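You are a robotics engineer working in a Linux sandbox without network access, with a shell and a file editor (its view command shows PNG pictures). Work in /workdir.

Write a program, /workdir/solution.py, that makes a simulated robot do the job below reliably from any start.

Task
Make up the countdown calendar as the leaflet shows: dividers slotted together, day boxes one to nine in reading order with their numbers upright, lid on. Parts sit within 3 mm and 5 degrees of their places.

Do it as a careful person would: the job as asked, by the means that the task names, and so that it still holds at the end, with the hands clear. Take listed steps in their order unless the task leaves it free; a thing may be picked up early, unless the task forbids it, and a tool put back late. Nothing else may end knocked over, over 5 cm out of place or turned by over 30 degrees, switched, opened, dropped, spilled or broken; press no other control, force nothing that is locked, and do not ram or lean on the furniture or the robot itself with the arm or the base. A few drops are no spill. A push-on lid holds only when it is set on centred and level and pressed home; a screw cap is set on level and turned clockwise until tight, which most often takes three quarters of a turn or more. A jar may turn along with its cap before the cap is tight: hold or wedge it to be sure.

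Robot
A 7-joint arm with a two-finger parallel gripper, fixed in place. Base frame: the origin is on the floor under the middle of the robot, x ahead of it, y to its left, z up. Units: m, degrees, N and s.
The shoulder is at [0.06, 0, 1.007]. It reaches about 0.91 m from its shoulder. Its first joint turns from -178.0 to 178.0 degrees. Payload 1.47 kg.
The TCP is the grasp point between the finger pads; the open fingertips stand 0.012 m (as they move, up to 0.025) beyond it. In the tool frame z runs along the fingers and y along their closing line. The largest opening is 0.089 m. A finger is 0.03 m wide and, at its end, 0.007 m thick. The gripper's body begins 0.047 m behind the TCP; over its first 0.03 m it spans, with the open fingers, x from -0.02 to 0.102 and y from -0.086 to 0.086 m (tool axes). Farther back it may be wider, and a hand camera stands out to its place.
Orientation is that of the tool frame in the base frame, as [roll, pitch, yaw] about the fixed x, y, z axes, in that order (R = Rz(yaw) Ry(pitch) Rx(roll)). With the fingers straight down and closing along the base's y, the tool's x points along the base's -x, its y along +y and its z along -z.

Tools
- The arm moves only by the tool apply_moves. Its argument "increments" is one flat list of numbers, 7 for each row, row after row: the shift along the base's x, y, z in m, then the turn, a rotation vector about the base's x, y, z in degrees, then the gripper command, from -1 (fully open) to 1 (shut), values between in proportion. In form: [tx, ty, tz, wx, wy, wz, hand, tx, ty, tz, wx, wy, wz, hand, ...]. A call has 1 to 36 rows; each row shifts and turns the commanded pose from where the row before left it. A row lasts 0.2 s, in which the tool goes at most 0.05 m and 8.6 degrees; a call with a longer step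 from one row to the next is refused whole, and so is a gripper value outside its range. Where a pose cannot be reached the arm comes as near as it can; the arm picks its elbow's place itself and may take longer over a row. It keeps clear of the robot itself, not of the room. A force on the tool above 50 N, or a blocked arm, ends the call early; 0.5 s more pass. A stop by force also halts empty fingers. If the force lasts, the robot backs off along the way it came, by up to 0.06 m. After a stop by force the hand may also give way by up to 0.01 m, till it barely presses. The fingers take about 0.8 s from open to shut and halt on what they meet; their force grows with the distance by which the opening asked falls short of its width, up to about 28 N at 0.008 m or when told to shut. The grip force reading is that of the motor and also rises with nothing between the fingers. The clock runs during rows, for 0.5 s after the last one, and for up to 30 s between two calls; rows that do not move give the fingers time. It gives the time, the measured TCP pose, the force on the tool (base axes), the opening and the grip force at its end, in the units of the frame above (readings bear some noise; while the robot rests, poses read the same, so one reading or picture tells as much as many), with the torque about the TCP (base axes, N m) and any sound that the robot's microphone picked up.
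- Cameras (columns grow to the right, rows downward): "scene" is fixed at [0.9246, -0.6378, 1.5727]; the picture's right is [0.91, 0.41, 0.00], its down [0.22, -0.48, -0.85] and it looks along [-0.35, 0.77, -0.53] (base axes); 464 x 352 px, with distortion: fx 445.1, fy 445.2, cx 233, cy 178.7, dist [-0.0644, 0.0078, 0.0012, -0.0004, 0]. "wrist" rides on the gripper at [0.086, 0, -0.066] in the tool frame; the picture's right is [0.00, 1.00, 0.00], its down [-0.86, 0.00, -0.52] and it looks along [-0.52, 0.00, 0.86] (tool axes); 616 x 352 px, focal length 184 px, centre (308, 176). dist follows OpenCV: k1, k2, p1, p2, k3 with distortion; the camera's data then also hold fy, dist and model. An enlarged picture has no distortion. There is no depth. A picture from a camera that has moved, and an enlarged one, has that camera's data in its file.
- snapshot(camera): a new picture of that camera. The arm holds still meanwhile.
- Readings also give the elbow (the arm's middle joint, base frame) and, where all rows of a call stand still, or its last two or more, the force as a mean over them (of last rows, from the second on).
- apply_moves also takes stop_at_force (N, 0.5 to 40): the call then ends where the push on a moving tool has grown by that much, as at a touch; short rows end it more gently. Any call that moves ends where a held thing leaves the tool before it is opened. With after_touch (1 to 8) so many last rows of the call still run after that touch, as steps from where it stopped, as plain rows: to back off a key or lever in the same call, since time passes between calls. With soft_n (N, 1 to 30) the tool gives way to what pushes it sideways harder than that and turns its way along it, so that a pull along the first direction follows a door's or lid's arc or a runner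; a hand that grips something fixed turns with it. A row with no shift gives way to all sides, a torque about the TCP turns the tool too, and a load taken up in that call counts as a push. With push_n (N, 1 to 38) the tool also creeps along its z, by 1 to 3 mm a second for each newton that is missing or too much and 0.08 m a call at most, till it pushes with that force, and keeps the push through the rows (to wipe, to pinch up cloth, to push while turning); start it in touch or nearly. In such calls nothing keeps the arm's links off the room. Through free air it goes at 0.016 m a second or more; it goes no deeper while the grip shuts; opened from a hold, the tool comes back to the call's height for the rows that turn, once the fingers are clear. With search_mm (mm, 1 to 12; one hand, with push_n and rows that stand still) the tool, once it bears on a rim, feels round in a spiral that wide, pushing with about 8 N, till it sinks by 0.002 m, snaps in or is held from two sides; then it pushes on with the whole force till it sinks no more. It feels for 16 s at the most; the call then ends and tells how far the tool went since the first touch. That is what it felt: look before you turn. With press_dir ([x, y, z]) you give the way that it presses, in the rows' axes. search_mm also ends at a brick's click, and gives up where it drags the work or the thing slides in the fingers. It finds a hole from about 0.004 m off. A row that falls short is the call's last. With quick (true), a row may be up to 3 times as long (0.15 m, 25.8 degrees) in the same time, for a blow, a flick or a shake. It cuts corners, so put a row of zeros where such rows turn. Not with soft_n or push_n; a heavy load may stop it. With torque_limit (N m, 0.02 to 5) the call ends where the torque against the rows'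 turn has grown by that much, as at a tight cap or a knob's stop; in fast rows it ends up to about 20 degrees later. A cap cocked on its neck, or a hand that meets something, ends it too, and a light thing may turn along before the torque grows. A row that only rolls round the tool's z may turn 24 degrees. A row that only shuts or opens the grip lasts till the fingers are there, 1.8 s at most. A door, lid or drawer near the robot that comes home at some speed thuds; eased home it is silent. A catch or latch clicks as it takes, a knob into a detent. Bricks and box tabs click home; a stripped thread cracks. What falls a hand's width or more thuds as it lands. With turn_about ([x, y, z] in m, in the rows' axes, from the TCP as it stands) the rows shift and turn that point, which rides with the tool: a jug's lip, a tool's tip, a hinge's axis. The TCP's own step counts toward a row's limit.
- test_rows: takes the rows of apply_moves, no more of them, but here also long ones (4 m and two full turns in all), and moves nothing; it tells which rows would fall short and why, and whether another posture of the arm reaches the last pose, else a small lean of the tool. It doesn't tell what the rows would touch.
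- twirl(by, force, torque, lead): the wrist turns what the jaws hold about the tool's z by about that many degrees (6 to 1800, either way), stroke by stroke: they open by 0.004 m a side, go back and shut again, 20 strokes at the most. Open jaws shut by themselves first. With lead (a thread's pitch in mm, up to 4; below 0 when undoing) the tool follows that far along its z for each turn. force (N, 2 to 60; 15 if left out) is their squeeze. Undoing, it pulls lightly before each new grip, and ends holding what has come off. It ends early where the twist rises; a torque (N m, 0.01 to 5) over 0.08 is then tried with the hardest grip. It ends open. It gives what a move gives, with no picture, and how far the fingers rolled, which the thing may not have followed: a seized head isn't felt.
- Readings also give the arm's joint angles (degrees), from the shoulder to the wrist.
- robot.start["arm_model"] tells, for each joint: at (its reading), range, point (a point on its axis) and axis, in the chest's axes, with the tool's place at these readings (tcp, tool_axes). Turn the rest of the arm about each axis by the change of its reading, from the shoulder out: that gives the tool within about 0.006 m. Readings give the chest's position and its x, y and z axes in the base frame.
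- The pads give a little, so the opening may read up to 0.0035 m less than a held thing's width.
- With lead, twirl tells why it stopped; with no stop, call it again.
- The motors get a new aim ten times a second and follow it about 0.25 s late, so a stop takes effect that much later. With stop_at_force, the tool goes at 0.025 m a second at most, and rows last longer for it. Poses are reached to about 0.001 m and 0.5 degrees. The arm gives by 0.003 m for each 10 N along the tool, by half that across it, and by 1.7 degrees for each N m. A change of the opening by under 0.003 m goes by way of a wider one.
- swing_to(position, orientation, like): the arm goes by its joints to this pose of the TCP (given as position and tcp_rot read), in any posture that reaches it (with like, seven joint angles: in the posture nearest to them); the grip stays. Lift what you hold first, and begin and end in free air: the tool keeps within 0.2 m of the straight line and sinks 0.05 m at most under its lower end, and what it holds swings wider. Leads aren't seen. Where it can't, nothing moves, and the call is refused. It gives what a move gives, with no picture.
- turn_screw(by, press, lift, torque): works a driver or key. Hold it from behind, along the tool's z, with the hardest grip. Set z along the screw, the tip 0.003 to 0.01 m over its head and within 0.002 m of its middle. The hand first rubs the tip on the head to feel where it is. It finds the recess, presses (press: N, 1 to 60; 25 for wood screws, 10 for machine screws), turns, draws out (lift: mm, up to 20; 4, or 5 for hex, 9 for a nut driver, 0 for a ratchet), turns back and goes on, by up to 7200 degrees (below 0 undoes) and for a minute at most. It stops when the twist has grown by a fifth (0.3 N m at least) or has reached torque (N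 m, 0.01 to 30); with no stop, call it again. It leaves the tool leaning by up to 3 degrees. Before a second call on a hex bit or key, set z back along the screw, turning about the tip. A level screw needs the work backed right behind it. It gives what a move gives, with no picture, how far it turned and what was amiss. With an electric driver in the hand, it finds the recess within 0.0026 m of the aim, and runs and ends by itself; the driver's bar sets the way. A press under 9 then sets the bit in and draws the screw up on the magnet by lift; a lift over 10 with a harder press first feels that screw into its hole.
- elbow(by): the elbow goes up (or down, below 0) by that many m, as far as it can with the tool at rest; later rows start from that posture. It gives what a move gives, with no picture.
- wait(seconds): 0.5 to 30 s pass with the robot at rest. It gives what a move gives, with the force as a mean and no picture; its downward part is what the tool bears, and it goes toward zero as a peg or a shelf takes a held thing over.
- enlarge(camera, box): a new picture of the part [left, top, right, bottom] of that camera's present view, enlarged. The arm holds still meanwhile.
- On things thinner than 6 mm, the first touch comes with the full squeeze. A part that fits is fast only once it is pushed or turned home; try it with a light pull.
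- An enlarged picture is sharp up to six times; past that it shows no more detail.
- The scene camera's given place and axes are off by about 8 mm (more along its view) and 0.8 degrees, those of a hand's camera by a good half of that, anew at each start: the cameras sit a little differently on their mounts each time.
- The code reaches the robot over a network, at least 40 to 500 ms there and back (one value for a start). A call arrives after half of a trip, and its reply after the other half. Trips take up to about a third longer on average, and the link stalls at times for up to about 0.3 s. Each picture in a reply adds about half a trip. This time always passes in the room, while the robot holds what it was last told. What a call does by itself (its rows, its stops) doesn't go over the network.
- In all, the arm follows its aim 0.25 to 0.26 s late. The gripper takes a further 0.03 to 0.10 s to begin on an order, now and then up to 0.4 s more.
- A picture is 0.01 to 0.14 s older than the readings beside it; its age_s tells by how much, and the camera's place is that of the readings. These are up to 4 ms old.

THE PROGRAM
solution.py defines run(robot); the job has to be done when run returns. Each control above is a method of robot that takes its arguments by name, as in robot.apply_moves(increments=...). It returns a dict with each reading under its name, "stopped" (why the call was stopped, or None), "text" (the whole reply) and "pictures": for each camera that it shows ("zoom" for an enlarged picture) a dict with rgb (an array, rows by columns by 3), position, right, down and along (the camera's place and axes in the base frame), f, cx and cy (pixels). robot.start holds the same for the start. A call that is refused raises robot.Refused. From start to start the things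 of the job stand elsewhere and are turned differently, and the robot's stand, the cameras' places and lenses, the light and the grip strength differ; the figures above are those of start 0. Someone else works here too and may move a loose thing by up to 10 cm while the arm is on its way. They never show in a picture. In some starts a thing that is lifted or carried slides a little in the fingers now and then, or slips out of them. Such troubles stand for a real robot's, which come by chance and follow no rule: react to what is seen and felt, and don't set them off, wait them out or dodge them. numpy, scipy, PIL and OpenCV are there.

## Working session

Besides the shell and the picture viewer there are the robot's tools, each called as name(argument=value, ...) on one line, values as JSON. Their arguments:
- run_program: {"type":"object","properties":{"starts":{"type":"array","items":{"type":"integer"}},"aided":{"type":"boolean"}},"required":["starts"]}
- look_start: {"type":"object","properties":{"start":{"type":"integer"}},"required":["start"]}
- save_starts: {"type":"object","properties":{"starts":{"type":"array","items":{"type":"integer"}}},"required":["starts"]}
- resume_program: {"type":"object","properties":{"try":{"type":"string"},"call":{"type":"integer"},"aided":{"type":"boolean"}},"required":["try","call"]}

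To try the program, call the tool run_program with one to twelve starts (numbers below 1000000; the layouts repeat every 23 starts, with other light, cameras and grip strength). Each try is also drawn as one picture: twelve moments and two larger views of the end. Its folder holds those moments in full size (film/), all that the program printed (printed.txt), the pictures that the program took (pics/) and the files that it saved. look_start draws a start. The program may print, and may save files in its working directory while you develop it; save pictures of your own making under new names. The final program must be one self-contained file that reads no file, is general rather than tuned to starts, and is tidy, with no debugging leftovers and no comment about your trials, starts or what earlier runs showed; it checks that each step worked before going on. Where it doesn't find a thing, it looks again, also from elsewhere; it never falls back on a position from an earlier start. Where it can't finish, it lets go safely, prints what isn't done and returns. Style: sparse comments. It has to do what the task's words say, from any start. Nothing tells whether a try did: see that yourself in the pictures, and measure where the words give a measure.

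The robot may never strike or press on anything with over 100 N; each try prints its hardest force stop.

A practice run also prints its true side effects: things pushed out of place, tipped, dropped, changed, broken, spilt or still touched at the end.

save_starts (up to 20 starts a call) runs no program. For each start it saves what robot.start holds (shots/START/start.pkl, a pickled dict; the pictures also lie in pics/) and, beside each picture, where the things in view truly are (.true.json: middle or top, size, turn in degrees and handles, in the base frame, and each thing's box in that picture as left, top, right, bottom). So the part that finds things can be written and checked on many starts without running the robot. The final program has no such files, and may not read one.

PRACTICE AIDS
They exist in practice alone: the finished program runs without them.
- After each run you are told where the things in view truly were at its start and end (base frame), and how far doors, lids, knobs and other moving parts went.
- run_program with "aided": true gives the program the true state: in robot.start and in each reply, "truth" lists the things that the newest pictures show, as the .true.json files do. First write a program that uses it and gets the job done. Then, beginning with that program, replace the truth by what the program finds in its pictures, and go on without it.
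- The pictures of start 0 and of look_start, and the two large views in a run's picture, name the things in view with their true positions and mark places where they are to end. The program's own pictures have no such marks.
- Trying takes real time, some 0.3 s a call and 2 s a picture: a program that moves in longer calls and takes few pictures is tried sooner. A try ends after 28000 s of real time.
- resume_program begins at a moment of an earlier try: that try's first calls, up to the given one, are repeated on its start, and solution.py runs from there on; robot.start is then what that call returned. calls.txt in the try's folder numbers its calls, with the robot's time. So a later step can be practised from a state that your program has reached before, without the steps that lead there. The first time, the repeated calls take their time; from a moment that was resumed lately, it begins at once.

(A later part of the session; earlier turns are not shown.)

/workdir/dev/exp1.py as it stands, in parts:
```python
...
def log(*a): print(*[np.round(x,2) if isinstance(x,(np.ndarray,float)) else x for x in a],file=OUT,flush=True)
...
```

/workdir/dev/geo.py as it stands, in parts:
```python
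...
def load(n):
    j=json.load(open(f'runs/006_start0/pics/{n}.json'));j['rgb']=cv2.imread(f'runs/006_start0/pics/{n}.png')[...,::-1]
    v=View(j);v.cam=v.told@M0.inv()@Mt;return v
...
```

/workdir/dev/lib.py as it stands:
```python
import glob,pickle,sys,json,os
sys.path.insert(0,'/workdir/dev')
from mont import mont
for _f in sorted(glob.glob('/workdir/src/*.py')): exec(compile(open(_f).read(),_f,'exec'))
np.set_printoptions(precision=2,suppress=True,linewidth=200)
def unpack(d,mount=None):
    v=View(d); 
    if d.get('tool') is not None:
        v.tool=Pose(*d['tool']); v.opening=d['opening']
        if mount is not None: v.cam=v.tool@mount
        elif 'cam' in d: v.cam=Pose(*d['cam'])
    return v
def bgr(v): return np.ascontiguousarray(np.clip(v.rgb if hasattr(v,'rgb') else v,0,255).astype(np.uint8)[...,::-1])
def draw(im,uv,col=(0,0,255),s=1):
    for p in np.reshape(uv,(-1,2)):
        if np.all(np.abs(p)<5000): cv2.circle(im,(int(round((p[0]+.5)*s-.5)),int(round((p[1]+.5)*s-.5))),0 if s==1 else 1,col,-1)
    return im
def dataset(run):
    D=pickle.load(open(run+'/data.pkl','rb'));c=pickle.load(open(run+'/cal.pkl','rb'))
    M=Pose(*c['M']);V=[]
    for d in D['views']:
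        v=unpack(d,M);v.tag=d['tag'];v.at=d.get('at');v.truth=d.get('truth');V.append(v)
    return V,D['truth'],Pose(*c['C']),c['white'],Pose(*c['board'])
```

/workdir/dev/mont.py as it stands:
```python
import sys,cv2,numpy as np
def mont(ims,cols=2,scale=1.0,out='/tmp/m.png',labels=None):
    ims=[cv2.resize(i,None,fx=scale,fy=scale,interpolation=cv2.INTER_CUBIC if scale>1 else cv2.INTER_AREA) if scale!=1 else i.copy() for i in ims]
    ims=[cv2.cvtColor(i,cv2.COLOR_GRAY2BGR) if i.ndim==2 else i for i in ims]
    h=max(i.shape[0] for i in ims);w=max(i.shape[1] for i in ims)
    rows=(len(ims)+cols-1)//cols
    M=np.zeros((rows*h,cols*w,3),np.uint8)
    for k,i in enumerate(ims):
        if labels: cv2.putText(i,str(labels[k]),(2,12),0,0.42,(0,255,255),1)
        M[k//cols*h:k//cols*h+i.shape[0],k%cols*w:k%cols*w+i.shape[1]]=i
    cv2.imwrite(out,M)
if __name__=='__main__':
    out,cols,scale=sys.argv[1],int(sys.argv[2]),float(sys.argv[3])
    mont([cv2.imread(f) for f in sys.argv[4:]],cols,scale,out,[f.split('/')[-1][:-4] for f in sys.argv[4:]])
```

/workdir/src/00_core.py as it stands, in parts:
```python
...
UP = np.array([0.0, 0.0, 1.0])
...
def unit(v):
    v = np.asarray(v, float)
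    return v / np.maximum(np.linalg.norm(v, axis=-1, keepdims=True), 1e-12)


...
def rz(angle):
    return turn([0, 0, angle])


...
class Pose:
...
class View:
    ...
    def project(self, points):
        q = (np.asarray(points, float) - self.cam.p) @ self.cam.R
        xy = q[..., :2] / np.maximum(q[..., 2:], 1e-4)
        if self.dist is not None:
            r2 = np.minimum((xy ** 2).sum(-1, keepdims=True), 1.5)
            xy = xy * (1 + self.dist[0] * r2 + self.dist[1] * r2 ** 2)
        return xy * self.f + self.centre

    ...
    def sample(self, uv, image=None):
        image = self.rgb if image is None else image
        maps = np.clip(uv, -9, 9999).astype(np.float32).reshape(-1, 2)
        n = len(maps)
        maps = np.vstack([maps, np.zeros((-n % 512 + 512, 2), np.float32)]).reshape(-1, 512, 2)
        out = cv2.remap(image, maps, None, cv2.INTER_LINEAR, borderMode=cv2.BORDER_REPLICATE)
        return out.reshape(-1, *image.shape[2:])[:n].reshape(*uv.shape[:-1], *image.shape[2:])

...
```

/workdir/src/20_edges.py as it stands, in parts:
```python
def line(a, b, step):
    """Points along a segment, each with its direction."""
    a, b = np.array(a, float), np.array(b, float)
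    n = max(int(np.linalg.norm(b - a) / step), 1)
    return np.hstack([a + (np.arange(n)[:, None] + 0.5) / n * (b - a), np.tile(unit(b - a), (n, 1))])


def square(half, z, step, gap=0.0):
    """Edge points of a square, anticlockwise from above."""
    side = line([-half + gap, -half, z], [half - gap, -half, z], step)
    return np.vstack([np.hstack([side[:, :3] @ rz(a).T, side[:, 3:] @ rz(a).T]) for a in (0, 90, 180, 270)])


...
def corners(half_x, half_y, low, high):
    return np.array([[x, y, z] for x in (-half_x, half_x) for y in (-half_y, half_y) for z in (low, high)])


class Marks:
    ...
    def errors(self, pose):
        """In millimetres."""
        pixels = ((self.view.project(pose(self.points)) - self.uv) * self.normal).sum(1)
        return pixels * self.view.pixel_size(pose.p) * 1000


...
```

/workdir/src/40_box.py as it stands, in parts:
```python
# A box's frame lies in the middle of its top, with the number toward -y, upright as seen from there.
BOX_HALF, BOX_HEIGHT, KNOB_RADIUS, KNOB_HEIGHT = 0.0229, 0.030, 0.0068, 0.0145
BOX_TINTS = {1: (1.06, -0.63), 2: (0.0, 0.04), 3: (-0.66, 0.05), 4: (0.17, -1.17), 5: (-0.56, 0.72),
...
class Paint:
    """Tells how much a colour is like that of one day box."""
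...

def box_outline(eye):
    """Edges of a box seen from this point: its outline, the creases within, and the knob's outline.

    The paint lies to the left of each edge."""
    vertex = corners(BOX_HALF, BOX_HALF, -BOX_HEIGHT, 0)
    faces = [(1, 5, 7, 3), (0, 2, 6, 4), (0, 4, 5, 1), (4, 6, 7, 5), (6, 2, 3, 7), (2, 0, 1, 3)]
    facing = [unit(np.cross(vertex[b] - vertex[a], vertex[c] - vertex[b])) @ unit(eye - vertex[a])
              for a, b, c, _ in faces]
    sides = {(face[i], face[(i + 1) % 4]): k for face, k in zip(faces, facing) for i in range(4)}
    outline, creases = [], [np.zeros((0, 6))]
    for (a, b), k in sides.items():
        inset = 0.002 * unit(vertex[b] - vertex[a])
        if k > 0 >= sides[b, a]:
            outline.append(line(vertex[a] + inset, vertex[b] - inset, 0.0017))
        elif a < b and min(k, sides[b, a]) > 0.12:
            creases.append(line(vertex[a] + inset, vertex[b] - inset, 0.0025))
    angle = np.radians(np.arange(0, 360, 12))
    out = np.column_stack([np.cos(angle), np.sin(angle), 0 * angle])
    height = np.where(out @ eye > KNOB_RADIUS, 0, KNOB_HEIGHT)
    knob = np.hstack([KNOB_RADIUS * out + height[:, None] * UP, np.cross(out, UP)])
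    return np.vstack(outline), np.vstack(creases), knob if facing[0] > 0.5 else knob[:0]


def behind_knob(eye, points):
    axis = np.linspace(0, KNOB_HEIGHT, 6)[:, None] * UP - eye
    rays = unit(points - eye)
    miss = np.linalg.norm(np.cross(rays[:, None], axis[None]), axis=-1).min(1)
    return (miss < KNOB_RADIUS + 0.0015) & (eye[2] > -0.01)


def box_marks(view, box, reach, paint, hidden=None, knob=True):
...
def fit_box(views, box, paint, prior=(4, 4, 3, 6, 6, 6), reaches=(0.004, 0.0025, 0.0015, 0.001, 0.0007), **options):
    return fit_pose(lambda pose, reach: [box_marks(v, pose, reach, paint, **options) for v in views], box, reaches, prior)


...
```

```bash
cd /workdir; cat $(ls -d runs/* | tail -1)/log.txt | cut -c1-260
```

```text
cal [533.66 208.55 809.59] -45.05 0.15
==== div1 lean 0.0
down z 800.0 err [ 0.9 -1.  -0.5] F [0.4, -0.7, 0.7] None T [0.0, 0.01, 0.02] open 0.02 0.1 None 
shut z 800.1 err [-0.3 -0.2 -0.4] F [0.4, 1.0, -1.1] [-0.08, -0.08, -0.03] T [0.0, -0.02, -0.01] open 0.0 23.9 None 
lifted z 886.2 err [-0.2  0.8  0.7] F [0.6, -0.8, -0.9] [-0.29, 0.01, 0.15] T [0.03, 0.0, 0.0] open 0.0 23.8 None 
hover z 865.9 err [-0.65 -0.51  0.21] F [0.7, -0.2, 0.5] None T [-0.01, 0.02, 0.06] open 0.0 23.7 None 
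expected [550.7 225.7 853.8] [([0.55, 0.226, 0.837], -45.0, 0)]
near z 858.3 err [-1.05 -0.41 -0.39] F [-0.3, 0.2, 0.7] None T [0.0, -0.04, -0.01] open 0.0 24.2 None 
entry z 851.0 err [ 0.05 -0.11 -0.69] F [0.2, -0.8, -0.7] None T [0.02, 0.0, 0.01] open 0.0 23.8 None 
in z 822.1 err [0. 0. 0.] F [-0.1, 0.3, 0.3] None T [-0.01, -0.01, 0.01] open 0.0 24.3 stopped in row 17: the force on the tool changed by as much as was asked; the commanded pose now lies on the row's line, as far along as the tool got 
left above goal [ 0.05 -0.61 20.41]
clock: 107.5
position: [0.5497, 0.2178, 0.802]
tcp_rot: [179.7, 0.4, 133.3]
contact_force: [6.6, -3.7, 8.5]
mean force: [-0.07, -0.36, 6.86]
ft_torque: [0.13, 0.07, 0.3]
opening: 0.0022
gripper_force: 24.4
joint angles: [35.1, 25.4, -11.8, 113.0, 7.2, 41.9, -114.1]
elbow: [0.2076, 0.089, 1.2527]
joints allow a turn about the tool's z of: [320.0, -100.0]
the tool went since the first touch: [-0.0022, -0.0075, -0.0002]
chest position: [-0.0, 0.0001, 1.0071]
chest axes: [[1.0, 0.0, 0.0], [0.0, 1.0, 0.0001], [0.0, -0.0001, 1.0]]
search z 802.0 err [0. 0. 0.] F [6.6, -3.7, 8.5] [-0.07, -0.36, 6.86] T [0.13, 0.07, 0.3] open 0.0 24.4 None 
left above goal [-1.35 -8.21  0.31]
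floor z 802.0 err [0. 0. 0.] F [1.0, 0.8, 1.3] None T [0.02, -0.02, 0.12] open 0.0 23.9 stopped in row 3: the force on the tool changed by as much as was asked; the commanded pose now lies on the row's line, as far along as the tool got 
left above goal [-1.65 -7.71  0.31]
open z 801.9 err [-0.1 -0.1 -0.1] F [-0.3, 0.1, -0.2] [0.34, 0.26, 0.2] T [0.0, 0.0, 0.01] open 0.01 0.0 None 
target [551.35 226.21 789.59] -45.05 [([0.531, 0.202, 0.779], -46.0, 0), ([0.549, 0.219, 0.773], -46.0, 0)]
==== div3 lean 0.0
down z 799.7 err [-1.2  0.1 -0.8] F [0.3, 0.5, -0.4] None T [-0.03, -0.01, 0.03] open 0.02 0.0 None 
shut z 800.1 err [ 0.3 -0.3 -0.4] F [-0.9, 0.4, -0.2] [0.03, 0.03, 0.09] T [-0.03, 0.01, 0.05] open 0.0 24.1 None 
lifted z 888.3 err [ 3.2 -1.4  2.8] F [-0.6, 0.0, 0.6] [-0.18, -0.08, -0.31] T [-0.02, 0.0, -0.03] open 0.0 24.5 None 
hover z 865.8 err [-0.46  0.12  0.11] F [-0.6, -0.1, -0.3] None T [0.02, -0.01, -0.01] open 0.0 24.3 None 
expected [515.5 191.  853.7] [([0.516, 0.191, 0.837], -45.0, 0)]
near z 858.2 err [-0.56  0.82 -0.49] F [-0.3, -0.2, -0.8] None T [0.0, 0.02, 0.03] open 0.0 24.6 None 
entry z 855.9 err [0. 0. 0.] F [0.1, 0.3, 0.1] None T [0.01, 0.01, -0.01] open 0.0 24.1 stopped in row 5: the force on the tool changed by as much as was asked; the commanded pose now lies on the row's line, as far along as the tool got 
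left above goal [ 0.74 -0.38 54.21]
clock: 159.1
position: [0.5159, 0.1929, 0.8478]
tcp_rot: [179.8, -0.9, 136.9]
contact_force: [0.0, 0.8, -0.8]
mean force: [0.5, -0.79, 6.84]
ft_torque: [0.04, 0.04, -0.03]
opening: 0.0019
gripper_force: 24.0
joint angles: [31.4, 13.9, -9.1, 120.6, 4.3, 45.9, -117.4]
elbow: [0.1683, 0.0571, 1.2808]
joints allow a turn about the tool's z of: [330.0, -60.0]
the tool went since the first touch: [-0.0018, 0.0026, -0.0066]
chest position: [-0.0, 0.0002, 1.0071]
chest axes: [[1.0, 0.0, 0.0], [0.0, 1.0, 0.0], [0.0, 0.0, 1.0]]
stopped in row 5: it sank and bears again, or is held from two sides; the commanded pose is now the measured one
search z 847.8 err [0. 0. 0.] F [0.0, 0.8, -0.8] [0.5, -0.79, 6.84] T [0.04, 0.04, -0.03] open 0.0 24.0 stopped in row 5: it sank and bears again, or is held from two sides; the commanded pose is now the measured one 
left above goal [-0.36  2.32 46.11]
floor z 847.5 err [0. 0. 0.] F [1.2, 0.7, 1.2] None T [0.05, 0.04, -0.02] open 0.0 24.3 stopped in row 5: the force on the tool changed by as much as was asked; the commanded pose now lies on the row's line, as far along as the tool got 
left above goal [-0.36  2.22 45.81]
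open z 847.3 err [-0.3  0.  -0.2] F [-0.1, -0.4, -0.3] [0.31, 0.02, 0.2] T [0.02, -0.01, -0.07] open 0.01 0.1 None 
target [515.96 190.88 789.59] -45.05 [([0.531, 0.202, 0.779], -46.0, 0), ([0.513, 0.195, 0.8], -43.0, 22)]
==== div0 lean 0.0
down z 800.7 err [ 0.2 -1.1  0.2] F [-0.4, -0.1, 0.3] None T [-0.02, -0.02, 0.0] open 0.02 0.2 None 
shut z 800.7 err [0.3 0.2 0.2] F [-0.3, 0.3, 0.4] [0.38, 0.22, -0.09] T [0.06, -0.05, -0.03] open 0.0 24.5 None 
lifted z 885.0 err [ 0.  -0.5 -0.5] F [1.0, -0.3, -1.3] [0.08, -0.27, 0.35] T [-0.02, 0.0, -0.01] open 0.0 23.9 None 
hover z 866.5 err [ 0.08 -0.25  0.21] F [-0.9, 0.4, -0.3] None T [0.04, -0.02, -0.02] open 0.0 24.8 None 
expected [551.46 190.63 853.8 ] [([0.551, 0.191, 0.837], 45.0, 0)]
near z 858.6 err [-0.72  0.35 -0.69] F [0.2, 0.4, -0.5] None T [-0.02, 0.0, 0.0] open 0.0 24.0 None 
entry z 856.0 err [0. 0. 0.] F [0.3, -0.1, 0.5] None T [0.05, -0.05, -0.03] open 0.0 24.7 stopped in row 7: the force on the tool changed by as much as was asked; the commanded pose now lies on the row's line, as far along as the tool got 
left above goal [ 8.800e-01 -5.000e-02  5.371e+01]
clock: 220.6
position: [0.551, 0.1879, 0.8444]
tcp_rot: [-179.8, 6.5, -133.9]
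contact_force: [-0.3, 0.1, -0.6]
mean force: [-1.56, -1.38, 6.01]
ft_torque: [0.0, 0.01, 0.02]
opening: 0.0022
gripper_force: 24.0
joint angles: [44.2, 17.6, -24.9, 119.6, 15.8, 39.4, 142.9]
elbow: [0.1706, 0.0777, 1.2711]
joints allow a turn about the tool's z of: [60.0, -360.0]
the tool went since the first touch: [-0.002, -0.0031, -0.0107]
chest position: [-0.0, 0.0002, 1.0071]
chest axes: [[1.0, 0.0, 0.0], [0.0, 1.0, 0.0], [0.0, 0.0, 1.0]]
stopped in row 5: it sank and bears again, or is held from two sides; the commanded pose is now the measured one
search z 844.4 err [0. 0. 0.] F [-0.3, 0.1, -0.6] [-1.56, -1.38, 6.01] T [0.0, 0.01, 0.02] open 0.0 24.0 stopped in row 5: it sank and bears again, or is held from two sides; the commanded pose is now the measured one 
left above goal [-0.12 -3.25 42.11]
floor z 844.3 err [0. 0. 0.] F [-0.4, -0.8, 1.4] None T [0.05, -0.04, 0.03] open 0.0 23.9 stopped in row 4: the force on the tool changed by as much as was asked; the commanded pose now lies on the row's line, as far along as the tool got 
left above goal [ 0.08 -3.25 42.01]
open z 844.3 err [0. 0. 0.] F [0.4, 1.1, 0.7] [0.15, 0.13, 0.25] T [-0.02, 0.02, 0.04] open 0.01 0.0 None 
target [551.32 190.85 789.59] 44.95 [([0.531, 0.202, 0.779], -46.0, 0), ([0.55, 0.187, 0.81], 46.0, 13)]
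==== div2 lean 0.0
down z 798.3 err [ 0.6 -2.1 -2.2] F [0.0, -0.8, 0.3] None T [0.02, -0.01, -0.02] open 0.02 0.0 None 
shut z 800.4 err [ 0.2  0.8 -0.1] F [0.6, -0.1, 0.3] [0.17, 0.3, -0.03] T [0.01, -0.01, 0.03] open 0.0 24.1 None 
lifted z 886.3 err [-0.1  3.2  0.8] F [0.3, -0.5, -0.2] [-0.09, -0.36, -0.19] T [0.01, 0.02, 0.0] open 0.0 24.5 None 
hover z 865.6 err [ 0.01 -0.84 -0.39] F [0.4, 0.4, 2.1] None T [-0.06, 0.02, 0.03] open 0.0 24.1 None 
expected [515.98 225.42 853.2 ] [([0.516, 0.225, 0.836], -135.0, 0)]
near z 864.4 err [0. 0. 0.] F [-0.7, -1.3, 1.6] None T [-0.08, 0.02, 0.01] open 0.0 23.7 stopped in row 2: the force on the tool changed by as much as was asked; the commanded pose now lies on the row's line, as far along as the tool got 
left above goal [ 0.81 -0.54 62.41]
clock: 282.1
position: [0.5167, 0.2232, 0.8499]
tcp_rot: [-179.8, -4.7, 44.5]
contact_force: [0.4, 0.5, 0.7]
mean force: [-0.83, -1.22, 5.96]
ft_torque: [-0.01, 0.04, -0.02]
opening: 0.0022
gripper_force: 24.4
joint angles: [32.2, 13.4, -6.9, 122.2, 5.1, 40.3, -22.7]
elbow: [0.1626, 0.0598, 1.2781]
joints allow a turn about the tool's z of: [230.0, -160.0]
the tool went since the first touch: [-0.0012, -0.002, -0.0124]
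chest position: [-0.0, 0.0002, 1.0071]
chest axes: [[1.0, 0.0, 0.0], [0.0, 1.0, 0.0], [0.0, 0.0, 1.0]]
stopped in row 5: it sank and bears again, or is held from two sides; the commanded pose is now the measured one
search z 849.9 err [0. 0. 0.] F [0.4, 0.5, 0.7] [-0.83, -1.22, 5.96] T [-0.01, 0.04, -0.02] open 0.0 24.4 stopped in row 5: it sank and bears again, or is held from two sides; the commanded pose is now the measured one 
left above goal [-0.09 -2.84 47.91]
floor z 849.8 err [0. 0. 0.] F [-0.1, 0.1, 0.8] None T [0.03, 0.0, -0.02] open 0.0 23.9 stopped in row 4: the force on the tool changed by as much as was asked; the commanded pose now lies on the row's line, as far along as the tool got 
left above goal [-0.29 -3.24 47.81]
open z 849.4 err [ 0.7  0.4 -0.4] F [0.0, 0.3, 0.2] [-0.01, -0.02, 0.0] T [0.01, 0.0, -0.02] open 0.01 0.0 None 
target [515.99 226.24 789.59] -135.05 [([0.531, 0.202, 0.779], -46.0, 0)]
==== box0 lean 0.0
down z 805.0 err [-0.3  0.3  0.7] F [-0.2, -0.1, -0.3] None T [0.03, 0.02, 0.02] open 0.03 0.0 None 
shut z 805.0 err [0.  0.3 0.7] F [-0.9, 0.5, 4.1] [-0.42, 0.27, 3.5] T [0.01, -0.05, -0.03] open 0.01 27.8 None 
lifted z 886.4 err [ 0.   0.1 -2.9] F [0.1, 0.0, -0.3] [-0.32, 0.03, 0.26] T [0.02, -0.01, 0.01] open 0.01 28.1 None 
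hover z 876.8 err [ 0.34  0.05 -0.29] F [-0.6, 0.7, -0.2] None T [0.01, -0.02, -0.03] open 0.01 28.6 None 
expected [534.09 279.34 849.3 ] [([0.533, 0.278, 0.842], -44.0, 0)]
near z 866.8 err [0. 0. 0.] F [-0.2, 0.4, 0.5] None T [-0.02, 0.0, 0.0] open 0.01 27.6 stopped in row 5: the force on the tool changed by as much as was asked; the commanded pose now lies on the row's line, as far along as the tool got 
left above goal [-3.600e-01  5.000e-02  5.371e+01]
clock: 341.0
position: [0.5405, 0.2735, 0.8607]
tcp_rot: [179.0, 0.0, 133.2]
contact_force: [1.7, 3.2, 6.7]
mean force: [-0.52, -2.19, 7.39]
ft_torque: [0.23, -0.21, 0.03]
opening: 0.0129
gripper_force: 27.7
joint angles: [34.4, 21.8, -5.3, 107.0, 2.8, 50.3, -105.6]
elbow: [0.1939, 0.0847, 1.262]
joints allow a turn about the tool's z of: [310.0, -80.0]
the tool went since the first touch: [0.0061, -0.0067, -0.0005]
chest position: [-0.0001, 0.0002, 1.0071]
chest axes: [[1.0, 0.0, 0.0001], [0.0, 1.0, 0.0], [-0.0001, 0.0, 1.0]]
search z 860.7 err [0. 0. 0.] F [1.7, 3.2, 6.7] [-0.52, -2.19, 7.39] T [0.23, -0.21, 0.03] open 0.01 27.7 None 
left above goal [ 6.74 -6.05 47.61]
floor z 860.8 err [0. 0. 0.] F [-1.0, 0.2, 0.5] None T [-0.02, 0.01, -0.01] open 0.01 27.8 stopped in row 3: the force on the tool changed by as much as was asked; the commanded pose now lies on the row's line, as far along as the tool got 
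left above goal [ 6.54 -6.15 47.71]
open z 860.9 err [0.1 0.1 0.1] F [-0.6, -0.3, 1.1] [-0.14, -0.02, 0.43] T [0.0, 0.01, 0.01] open 0.02 0.0 None 
target [533.72 279.26 785.59] -45.05 [([0.531, 0.203, 0.779], -46.0, 0), ([0.532, 0.265, 0.804], -46.0, 48)]
==== box1 lean 0.0
down z 805.3 err [-1.   0.9  1. ] F [0.1, -0.5, 0.1] None T [0.0, 0.0, -0.01] open 0.03 0.0 None 
shut z 805.2 err [-0.1 -1.5  0.9] F [-1.0, -1.0, 3.7] [-0.48, -1.35, 4.28] T [-0.04, 0.01, -0.02] open 0.01 28.5 None 
lifted z 889.8 err [-0.6 -2.   0.5] F [0.6, -1.1, -0.6] [-0.13, 0.05, 0.15] T [-0.05, 0.0, -0.03] open 0.01 27.7 None 
hover z 877.0 err [-0.47  0.03 -0.29] F [-0.2, 0.7, 0.3] None T [0.02, 0.01, 0.0] open 0.0 20.0 None 
expected [568.67 243.86 849.3 ] []
near z 852.8 err [-0.37  0.93  0.51] F [-0.4, 0.4, 0.0] None T [-0.01, 0.0, 0.01] open 0.0 20.8 None 
entry z 843.6 err [ 1.03 -0.77 -1.69] F [0.7, -0.1, 0.4] None T [-0.01, 0.02, -0.02] open 0.0 20.0 None 
in z 834.1 err [0. 0. 0.] F [-0.4, -0.5, 0.3] None T [0.01, 0.02, -0.04] open 0.0 20.3 stopped in row 7: the force on the tool changed by as much as was asked; the commanded pose now lies on the row's line, as far along as the tool got 
left above goal [ 0.93  0.53 20.81]
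clock: 417.3
position: [0.5708, 0.2448, 0.8326]
tcp_rot: [179.5, 0.1, 134.0]
contact_force: [1.0, 0.3, 6.3]
mean force: [-1.4, -2.07, 7.84]
ft_torque: [0.05, -0.05, 0.02]
opening: 0.0001
gripper_force: 20.5
joint angles: [28.1, 26.8, -2.8, 104.3, 1.7, 48.4, -109.6]
elbow: [0.2181, 0.0796, 1.2449]
joints allow a turn about the tool's z of: [320.0, -100.0]
the tool went since the first touch: [-0.0007, 0.0014, -0.0011]
chest position: [-0.0001, 0.0002, 1.0071]
chest axes: [[1.0, 0.0, 0.0001], [0.0, 1.0, 0.0], [-0.0001, 0.0, 1.0]]
search z 832.6 err [0. 0. 0.] F [1.0, 0.3, 6.3] [-1.4, -2.07, 7.84] T [0.05, -0.05, 0.02] open 0.0 20.5 None 
left above goal [ 0.73  2.03 19.31]
floor z 832.8 err [0. 0. 0.] F [-0.9, 0.4, 1.2] None T [0.02, -0.01, -0.01] open 0.0 19.9 stopped in row 4: the force on the tool changed by as much as was asked; the commanded pose now lies on the row's line, as far along as the tool got 
left above goal [-0.27  1.33 19.51]
open z 834.1 err [-1.7 -1.1  1.3] F [-1.0, 0.1, 2.9] [-0.42, -0.85, 2.42] T [-0.03, -0.07, -0.01] open 0.01 0.0 None 
target [569.04 243.87 785.59] -45.05 [([0.532, 0.204, 0.779], -46.0, 0)]
==== box2 lean 0.0
down z 804.7 err [0. 0. 0.] F [-0.5, -0.6, 0.3] None T [0.0, -0.01, 0.01] open 0.03 0.0 stopped in row 4: the force on the tool changed by as much as was asked; the commanded pose now lies on the row's line, as far along as the tool got 
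shut z 805.1 err [ 0.5 -0.1  0.8] F [-0.1, 0.5, 0.7] [-0.17, -0.32, 0.41] T [-0.01, -0.03, 0.01] open 0.01 28.6 None 
lifted z 890.9 err [-0.7  0.3  1.6] F [-0.1, 0.2, 0.6] [-0.07, -0.27, 0.11] T [0.01, -0.04, 0.0] open 0.01 27.9 None 
hover z 877.6 err [0.03 0.2  0.41] F [1.1, 0.4, 0.4] None T [-0.01, -0.01, 0.01] open 0.01 27.6 None 
expected [604.43 208.58 850.  ] [([0.604, 0.209, 0.843], -45.0, 0)]
near z 867.0 err [0. 0. 0.] F [0.9, 0.5, 0.1] None T [0.06, 0.0, -0.01] open 0.01 27.9 stopped in row 5: the force on the tool changed by as much as was asked; the commanded pose now lies on the row's line, as far along as the tool got 
left above goal [ 0.33 -0.1  53.81]
clock: 471.5
position: [0.6025, 0.2057, 0.8609]
tcp_rot: [180.0, 0.0, -134.7]
contact_force: [0.7, -0.5, 0.3]
mean force: [-1.38, -0.36, 6.03]
ft_torque: [-0.02, -0.02, -0.01]
opening: 0.0129
gripper_force: 27.9
joint angles: [53.8, 33.6, -40.0, 97.5, 24.8, 58.0, 139.8]
elbow: [0.2032, 0.1391, 1.229]
joints allow a turn about the tool's z of: [50.0, -340.0]
the tool went since the first touch: [-0.0022, -0.0028, -0.006]
chest position: [-0.0, 0.0002, 1.0071]
chest axes: [[1.0, 0.0, 0.0], [0.0, 1.0, 0.0], [0.0, 0.0, 1.0]]
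stopped in row 5: it sank and bears again, or is held from two sides; the commanded pose is now the measured one
search z 860.9 err [0. 0. 0.] F [0.7, -0.5, 0.3] [-1.38, -0.36, 6.03] T [-0.02, -0.02, -0.01] open 0.01 27.9 stopped in row 5: it sank and bears again, or is held from two sides; the commanded pose is now the measured one 
left above goal [-1.57 -3.2  47.71]
floor z 860.9 err [0. 0. 0.] F [0.4, -0.5, 0.6] None T [-0.03, 0.03, 0.0] open 0.01 27.9 stopped in row 5: the force on the tool changed by as much as was asked; the commanded pose now lies on the row's line, as far along as the tool got 
left above goal [-1.17 -3.1  47.71]
open z 860.8 err [ 0.1  0.  -0.1] F [-0.4, -0.5, 0.1] [0.26, 0.08, 0.0] T [0.0, 0.0, -0.01] open 0.02 0.1 None 
target [604.37 208.49 785.59] -45.05 [([0.532, 0.204, 0.779], -46.0, 0), ([0.595, 0.201, 0.804], -46.0, 49)]
==== box3 lean 0.0
down z 804.9 err [-1.6 -1.3  0.6] F [-0.3, 0.3, 0.6] None T [0.01, -0.01, -0.03] open 0.03 0.1 None 
shut z 805.4 err [ 0.3 -0.4  1.1] F [-1.8, 0.0, 4.4] [-1.11, 0.01, 3.42] T [0.05, 0.05, -0.01] open 0.01 27.5 None 
lifted z 888.3 err [ 1.2 -0.9 -1. ] F [0.1, 0.2, -0.8] [-0.09, 0.07, 0.09] T [0.0, 0.04, 0.0] open 0.01 27.8 None 
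hover z 877.1 err [-0.45  0.01 -0.39] F [-0.5, 0.9, 0.2] None T [0.02, -0.03, -0.01] open 0.01 28.4 None 
expected [497.81 243.94 849.2 ] [([0.496, 0.242, 0.84], -39.0, 0)]
near z 870.1 err [0. 0. 0.] F [0.1, 0.2, 0.1] None T [-0.03, 0.02, -0.01] open 0.01 27.9 stopped in row 4: the force on the tool changed by as much as was asked; the commanded pose now lies on the row's line, as far along as the tool got 
left above goal [-0.95  0.91 56.61]
clock: 539.5
position: [0.4972, 0.2452, 0.8669]
tcp_rot: [-179.9, -0.3, 137.6]
contact_force: [5.2, -0.3, 8.7]
mean force: [2.0, -1.55, 7.62]
ft_torque: [0.08, 0.01, 0.01]
opening: 0.0129
gripper_force: 27.7
joint angles: [21.9, 13.1, 7.7, 118.1, -2.0, 49.1, -107.0]
elbow: [0.1658, 0.0517, 1.2808]
joints allow a turn about the tool's z of: [290.0, -70.0]
the tool went since the first touch: [-0.0007, 0.0005, -0.0009]
chest position: [-0.0, 0.0002, 1.0071]
chest axes: [[1.0, 0.0, 0.0], [0.0, 1.0, 0.0], [0.0, 0.0, 1.0]]
search z 866.9 err [0. 0. 0.] F [5.2, -0.3, 8.7] [2.0, -1.55, 7.62] T [0.08, 0.01, 0.01] open 0.01 27.7 None 
left above goal [-0.65  1.41 53.41]
floor z 866.7 err [0. 0. 0.] F [-0.4, 0.3, 0.5] None T [-0.01, 0.01, 0.0] open 0.01 27.5 stopped in row 3: the force on the tool changed by as much as was asked; the commanded pose now lies on the row's line, as far along as the tool got 
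left above goal [-0.25  0.91 53.21]
open z 866.6 err [-0.1  0.  -0.1] F [0.7, 0.2, 0.3] [0.11, -0.34, -0.12] T [0.03, 0.0, 0.01] open 0.02 0.1 None 
target [498.33 243.93 785.59] -45.05 [([0.531, 0.204, 0.779], -46.0, 0), ([0.505, 0.235, 0.821], -31.0, 20)]
==== box4 lean 0.0
down z 805.7 err [0.5 0.6 1.4] F [-0.2, -0.3, -0.2] None T [0.01, 0.02, 0.01] open 0.03 0.1 None 
shut z 805.2 err [-0.3  0.5  0.9] F [-0.5, 1.1, 2.6] [0.1, 1.96, 2.79] T [0.04, 0.01, 0.03] open 0.01 28.0 None 
lifted z 887.5 err [ 0.7 -0.3 -1.8] F [-0.2, -0.6, -0.7] [-0.35, -0.22, -0.09] T [0.01, 0.0, 0.0] open 0.01 28.4 None 
hover z 879.4 err [ 1.12 -0.44  2.11] F [4.6, -3.0, 20.7] None T [-0.16, 0.48, 0.11] open 0.01 27.9 None 
expected [534.84 208.24 851.7 ] [([0.549, 0.221, 0.773], -46.0, 1), ([0.537, 0.201, 0.795], -130.0, 81), ([0.533, 0.207, 0.844], -46.0, 2)]
near z 880.0 err [0. 0. 0.] F [-0.2, -1.2, 4.5] None T [-0.02, 0.14, 0.04] open 0.01 27.6 stopped in row 2: the force on the tool changed by as much as was asked; the commanded pose now lies on the row's line, as far along as the tool got 
left above goal [ 2.32 -1.04 66.71]
clock: 604.4
position: [0.5375, 0.207, 0.8763]
tcp_rot: [-179.4, -0.3, -45.0]
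contact_force: [2.9, -1.8, 7.9]
mean force: [1.99, -1.91, 7.63]
ft_torque: [-0.16, 0.13, 0.05]
opening: 0.0128
gripper_force: 28.1
joint angles: [44.6, 16.1, -22.6, 113.8, 7.9, 50.9, 62.9]
elbow: [0.1623, 0.0731, 1.2748]
joints allow a turn about the tool's z of: [140.0, -250.0]
the tool went since the first touch: [0.0007, -0.0007, -0.0032]
chest position: [-0.0001, 0.0001, 1.0071]
chest axes: [[1.0, 0.0, 0.0001], [0.0, 1.0, 0.0001], [-0.0001, -0.0001, 1.0]]
search z 876.3 err [0. 0. 0.] F [2.9, -1.8, 7.9] [1.99, -1.91, 7.63] T [-0.16, 0.13, 0.05] open 0.01 28.1 None 
left above goal [ 3.42 -1.94 63.01]
floor z 876.4 err [0. 0. 0.] F [1.0, -1.0, 1.8] None T [-0.05, 0.04, 0.0] open 0.01 27.3 stopped in row 5: the force on the tool changed by as much as was asked; the commanded pose now lies on the row's line, as far along as the tool got 
left above goal [ 4.62 -1.34 63.11]
open z 876.5 err [0.3 0.1 0.1] F [1.3, -0.5, 3.1] [1.23, -0.44, 2.91] T [0.0, -0.01, 0.01] open 0.02 0.0 None 
target [533.66 208.55 785.59] -45.05 [([0.53, 0.205, 0.779], -46.0, 0), ([0.548, 0.222, 0.773], -46.0, 0), ([0.533, 0.205, 0.797], -134.0, 77)]
==== lid lean 10.0
down z 780.2 err [ 0.55 -1.03 -1.9 ] F [-1.1, -1.0, 0.0] None T [0.02, 0.04, -0.02] open 0.04 0.0 None 
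shut z 782.7 err [0.65 0.47 0.6 ] F [1.0, 0.4, 1.2] [-0.23, -0.44, 0.77] T [0.0, -0.01, 0.04] open 0.02 27.6 None 
lifted z 866.9 err [ 3.05  1.17 -0.2 ] F [0.2, 1.3, -1.7] [-0.07, 0.13, -1.05] T [-0.01, 0.03, 0.01] open 0.02 27.6 None 
hover z 871.0 err [0. 0. 0.] F [-1.4, 0.3, 5.5] None T [-0.14, -0.06, -0.01] open 0.02 27.9 stopped in row 2: the force on the tool passed its limit at 52 N (the readings are from after the stop); the commanded pose is now the measured one 
expected [539.59 211.97 839.27] [([0.544, 0.223, 0.773], -48.0, 2), ([0.52, 0.216, 0.797], -139.0, 114), ([0.541, 0.211, 0.853], -46.0, 8)]
near z 871.3 err [0. 0. 0.] F [0.8, -0.1, 0.4] None T [-0.03, -0.05, 0.03] open 0.02 28.1 stopped in row 3: the force on the tool changed by as much as was asked; the commanded pose now lies on the row's line, as far along as the tool got 
left above goal [ 5.02  4.62 33.01]
clock: 672.7
position: [0.5407, 0.2092, 0.87]
tcp_rot: [179.2, -8.1, 150.0]
contact_force: [2.1, 1.6, 6.2]
mean force: [1.2, 0.31, 5.64]
ft_torque: [-0.06, -0.08, -0.01]
opening: 0.0226
gripper_force: 27.9
joint angles: [3.0, 20.6, 19.9, 107.6, 0.0, 57.3, -127.9]
elbow: [0.2071, 0.0248, 1.2639]
joints allow a turn about the tool's z of: [320.0, -50.0]
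the tool went since the first touch: [0.0001, -0.0021, -0.0009]
chest position: [-0.0001, 0.0002, 1.0071]
chest axes: [[1.0, 0.0, 0.0001], [0.0, 1.0, 0.0], [-0.0001, 0.0, 1.0]]
stops so far: 1, the hardest at 52 N
search z 870.0 err [0. 0. 0.] F [2.1, 1.6, 6.2] [1.2, 0.31, 5.64] T [-0.06, -0.08, -0.01] open 0.02 27.9 None 
left above goal [ 6.12  1.92 31.71]
floor z 870.3 err [0. 0. 0.] F [-0.3, 0.0, 0.8] None T [0.01, -0.03, 0.0] open 0.02 27.9 stopped in row 4: the force on the tool changed by as much as was asked; the commanded pose now lies on the row's line, as far along as the tool got 
left above goal [ 4.72  1.62 32.01]
open z 870.1 err [-1.4  0.5 -0.2] F [-0.1, 2.0, 1.0] [0.76, -0.19, 0.97] T [0.01, -0.03, 0.04] open 0.03 0.0 None 
target [533.66 208.55 806.59] -45.05 [([0.526, 0.205, 0.779], -48.0, 0), ([0.544, 0.222, 0.773], -48.0, 2), ([0.522, 0.212, 0.794], -136.0, 110), ([0.542, 0.211, 0.851], -46.0, 13)]
```

```bash
cd /workdir; cat >> dev/lib.py <<'E'
def views(run):
    V=[]
    for d in pickle.load(open(run+'/views.pkl','rb')):
        v=unpack(d); v.tag=d['tag']; v.truth=d.get('truth'); v.info=d.get('info'); V.append(v)
    return V
E
cat > /tmp/a.py <<'E'
import sys; sys.path.insert(0,'/workdir/dev')
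from lib import *
V=views('runs/013_start17')
S=[v for v in V if v.tag in ('div1 pre','div1 held','div1 hover','div1 hoverzoom','div1 blocked','div1 after','div3 hover','div3 blocked','div3 after')]
mont([bgr(v) for v in S],3,1,labels=[v.tag for v in S])
S=[v for v in V if v.tag in ('box0 pre','box0 held','box0 lifted','box0 hover','box1 held','box1 hover','box3 lifted','box3 hoverzoom','lid lifted')]
mont([bgr(v) for v in S],3,1,out='/tmp/m2.png',labels=[v.tag for v in S])
E
python3 /tmp/a.py
```

```text
(no output)
```

View /tmp/m.png

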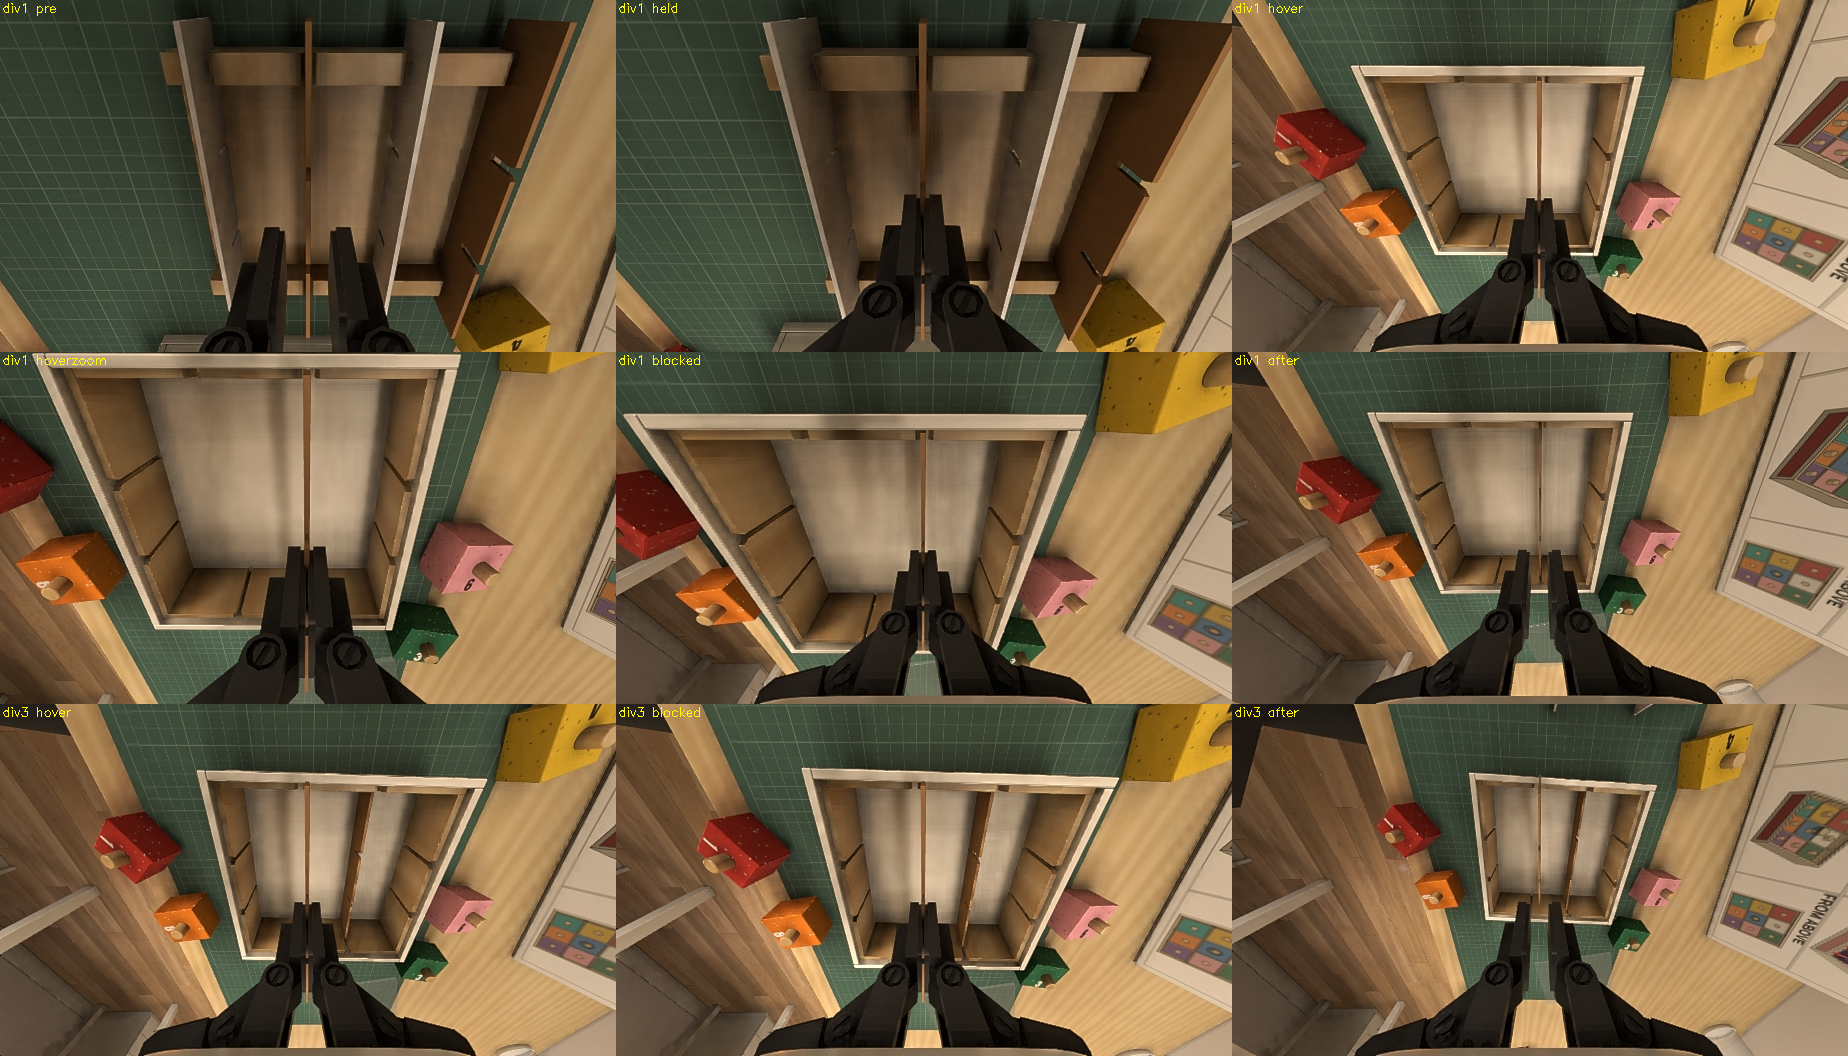

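View /tmp/m2.png

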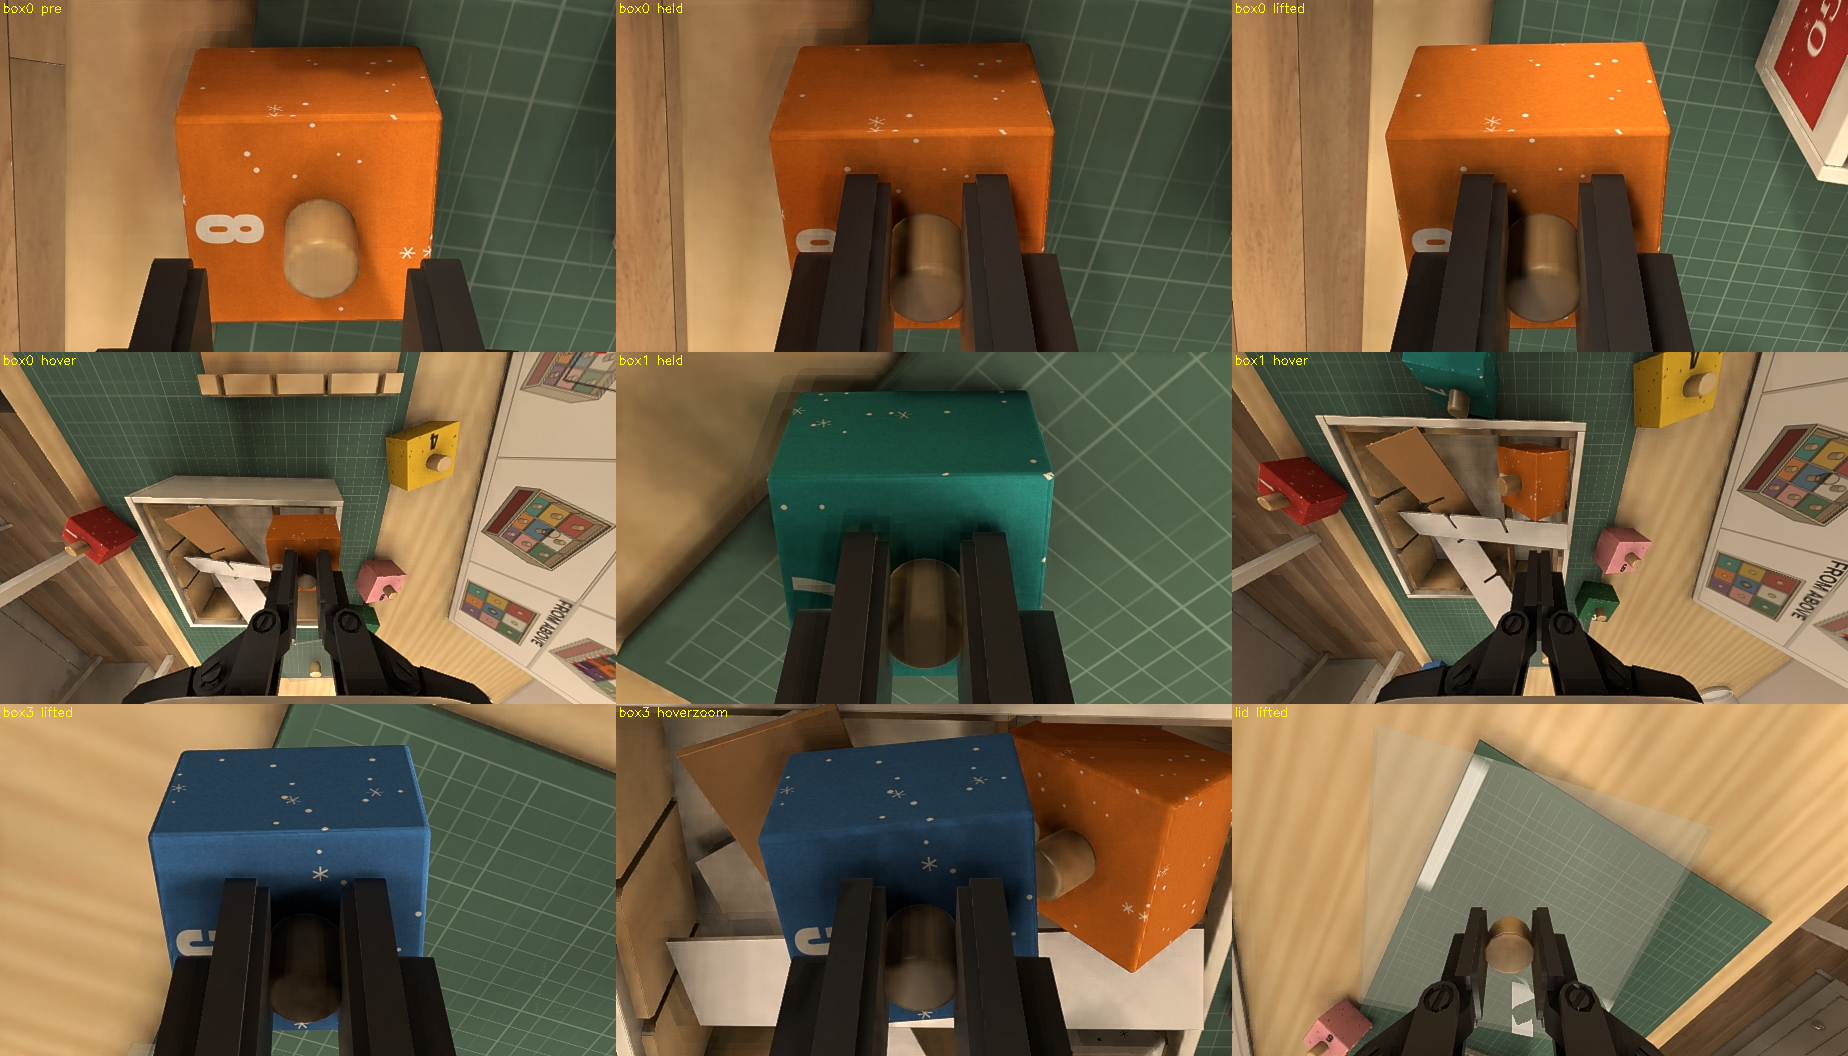

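```bash
cd /workdir; python3 - <<'E'
import re
s=open('src/40_box.py').read()
a=s.index('def box_outline'); b=s.index('def behind_knob')
s=s[:a]+'''def box_outline(eye):
    """Edges of a box seen from this point: its outline, the creases within, and the knob's outline.

    The paint lies to the left of each edge."""
    vertex = corners(BOX_HALF - BOX_ROUND, BOX_HALF - BOX_ROUND, BOX_ROUND - BOX_HEIGHT, -BOX_ROUND)
    faces = [(1, 5, 7, 3), (0, 2, 6, 4), (0, 4, 5, 1), (4, 6, 7, 5), (6, 2, 3, 7), (2, 0, 1, 3)]
    sides = {}
    for face in faces:
        a, b, c = vertex[list(face[:3])]
        normal = unit(np.cross(b - a, c - b))
        sides.update({(face[i - 1], face[i]): (normal @ unit(eye - a), normal) for i in range(4)})
    outline, creases = [], [np.zeros((0, 6))]
    for (a, b), (facing, normal) in sides.items():
        along = unit(vertex[b] - vertex[a])
        ends = vertex[[a, b]] + 0.0015 * np.outer([1, -1], along)
        if facing > 0 >= sides[b, a][0]:
            outline.append(line(*ends + BOX_ROUND * unit(np.cross(along, eye - ends[0])), 0.0017))
        elif a < b and min(facing, sides[b, a][0]) > 0.12:
            creases.append(line(*ends + BOX_ROUND * unit(normal + sides[b, a][1]), 0.0025))
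    angle = np.radians(np.arange(0, 360, 12))
    out = np.column_stack([np.cos(angle), np.sin(angle), 0 * angle])
    height = np.where(out @ eye > KNOB_RADIUS, 0, KNOB_HEIGHT)
    knob = np.hstack([KNOB_RADIUS * out + height[:, None] * UP, np.cross(out, UP)])
    return np.vstack(outline), np.vstack(creases), knob if unit(eye)[2] > 0.5 else knob[:0]


'''+s[b:]
s=s.replace("BOX_HALF, BOX_HEIGHT, KNOB_RADIUS, KNOB_HEIGHT = 0.0229, 0.030, 0.0068, 0.0145","BOX_HALF, BOX_HEIGHT, BOX_ROUND, KNOB_RADIUS, KNOB_HEIGHT = 0.023, 0.031, 0.001, 0.007, 0.0135")
open('src/40_box.py','w').write(s)
E
cat > /tmp/a.py <<'E'
import sys; sys.path.insert(0,'/workdir/dev')
import lib
from lib import *
items=[]
for run in sorted(glob.glob('runs/010_*')):
    V,T,C,w,B=dataset(run)
    for v in V:
        if v.tag=='box':
            t=[t for t in v.truth if np.allclose(t['centre'],v.at)][0]
            if t['tilt']==0 and t['foot_top_z'][0]>=0.747:
                P=Pose([*v.at[:2],0.779],rz(t['yaw']))
                n=max(range(1,10),key=lambda n:Paint(n,w)(v.sample(v.project(P(square(0.015,0,0.004)[:,:3])))).mean())
                items.append((v,P,Paint(n,w),0))
V=views('runs/013_start17'); w=dataset('runs/010_start17')[3]
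for v in V:
    if v.tag.startswith('box') and v.tag.endswith('pre'):
        t=min([t for t in v.truth if t['name']=='day box'],key=lambda t:np.linalg.norm(t['centre']-v.tool.p))
        P=Pose([*t['centre'][:2],0.779],rz(t['yaw']))
        n=max(range(1,10),key=lambda n:Paint(n,w)(v.sample(v.project(P(square(0.015,0,0.004)[:,:3])))).mean())
        items.append((v,P,Paint(n,w),1))
print(len(items))
items=[it for k,it in enumerate(items) if it[3] or k%2==0]
names=['BOX_HALF','BOX_HEIGHT','BOX_ROUND','KNOB_RADIUS','KNOB_HEIGHT']
def cost(par):
    for k,x in zip(names,par): setattr(lib,k,x/1000)
    c=[]
    for v,P,paint,ob in items:
        P=Pose([*P.p[:2],0.748+lib.BOX_HEIGHT],P.R)
        P,s=fit_box([v],P,paint,prior=(3,3,.3,.1,.1,3),reaches=(0.002,0.001,0.001))
        m=box_marks(v,P,0.001,paint); e=m.errors(P)
        c.append((4 if ob else 1)*np.sum(m.weight*np.log(1+(e/0.2)**2))/m.weight.sum())
    return np.mean(c)
p=np.array([23,31,1,7,13.5])
for it in range(3):
    for i,st in enumerate([.1,.4,.4,.15,.5]):
        f=[cost(p+k*st*np.eye(5)[i]) for k in (-1,0,1)]
        p[i]+=st*np.clip((f[0]-f[2])/(2*max(f[0]-2*f[1]+f[2],1e-6)),-1.5,1.5)
    print(p,f[1])
E
time python3 /tmp/a.py
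```

```text
60
[22.85 31.48  1.41  6.78 13.8 ] 0.789940356149849
[22.83 31.82  1.47  7.   13.61] 0.7611908043954015
[22.81 31.98  1.49  6.9  13.63] 0.735983092893075
real	0m55.719s
user	0m54.453s
sys	0m0.987s
```

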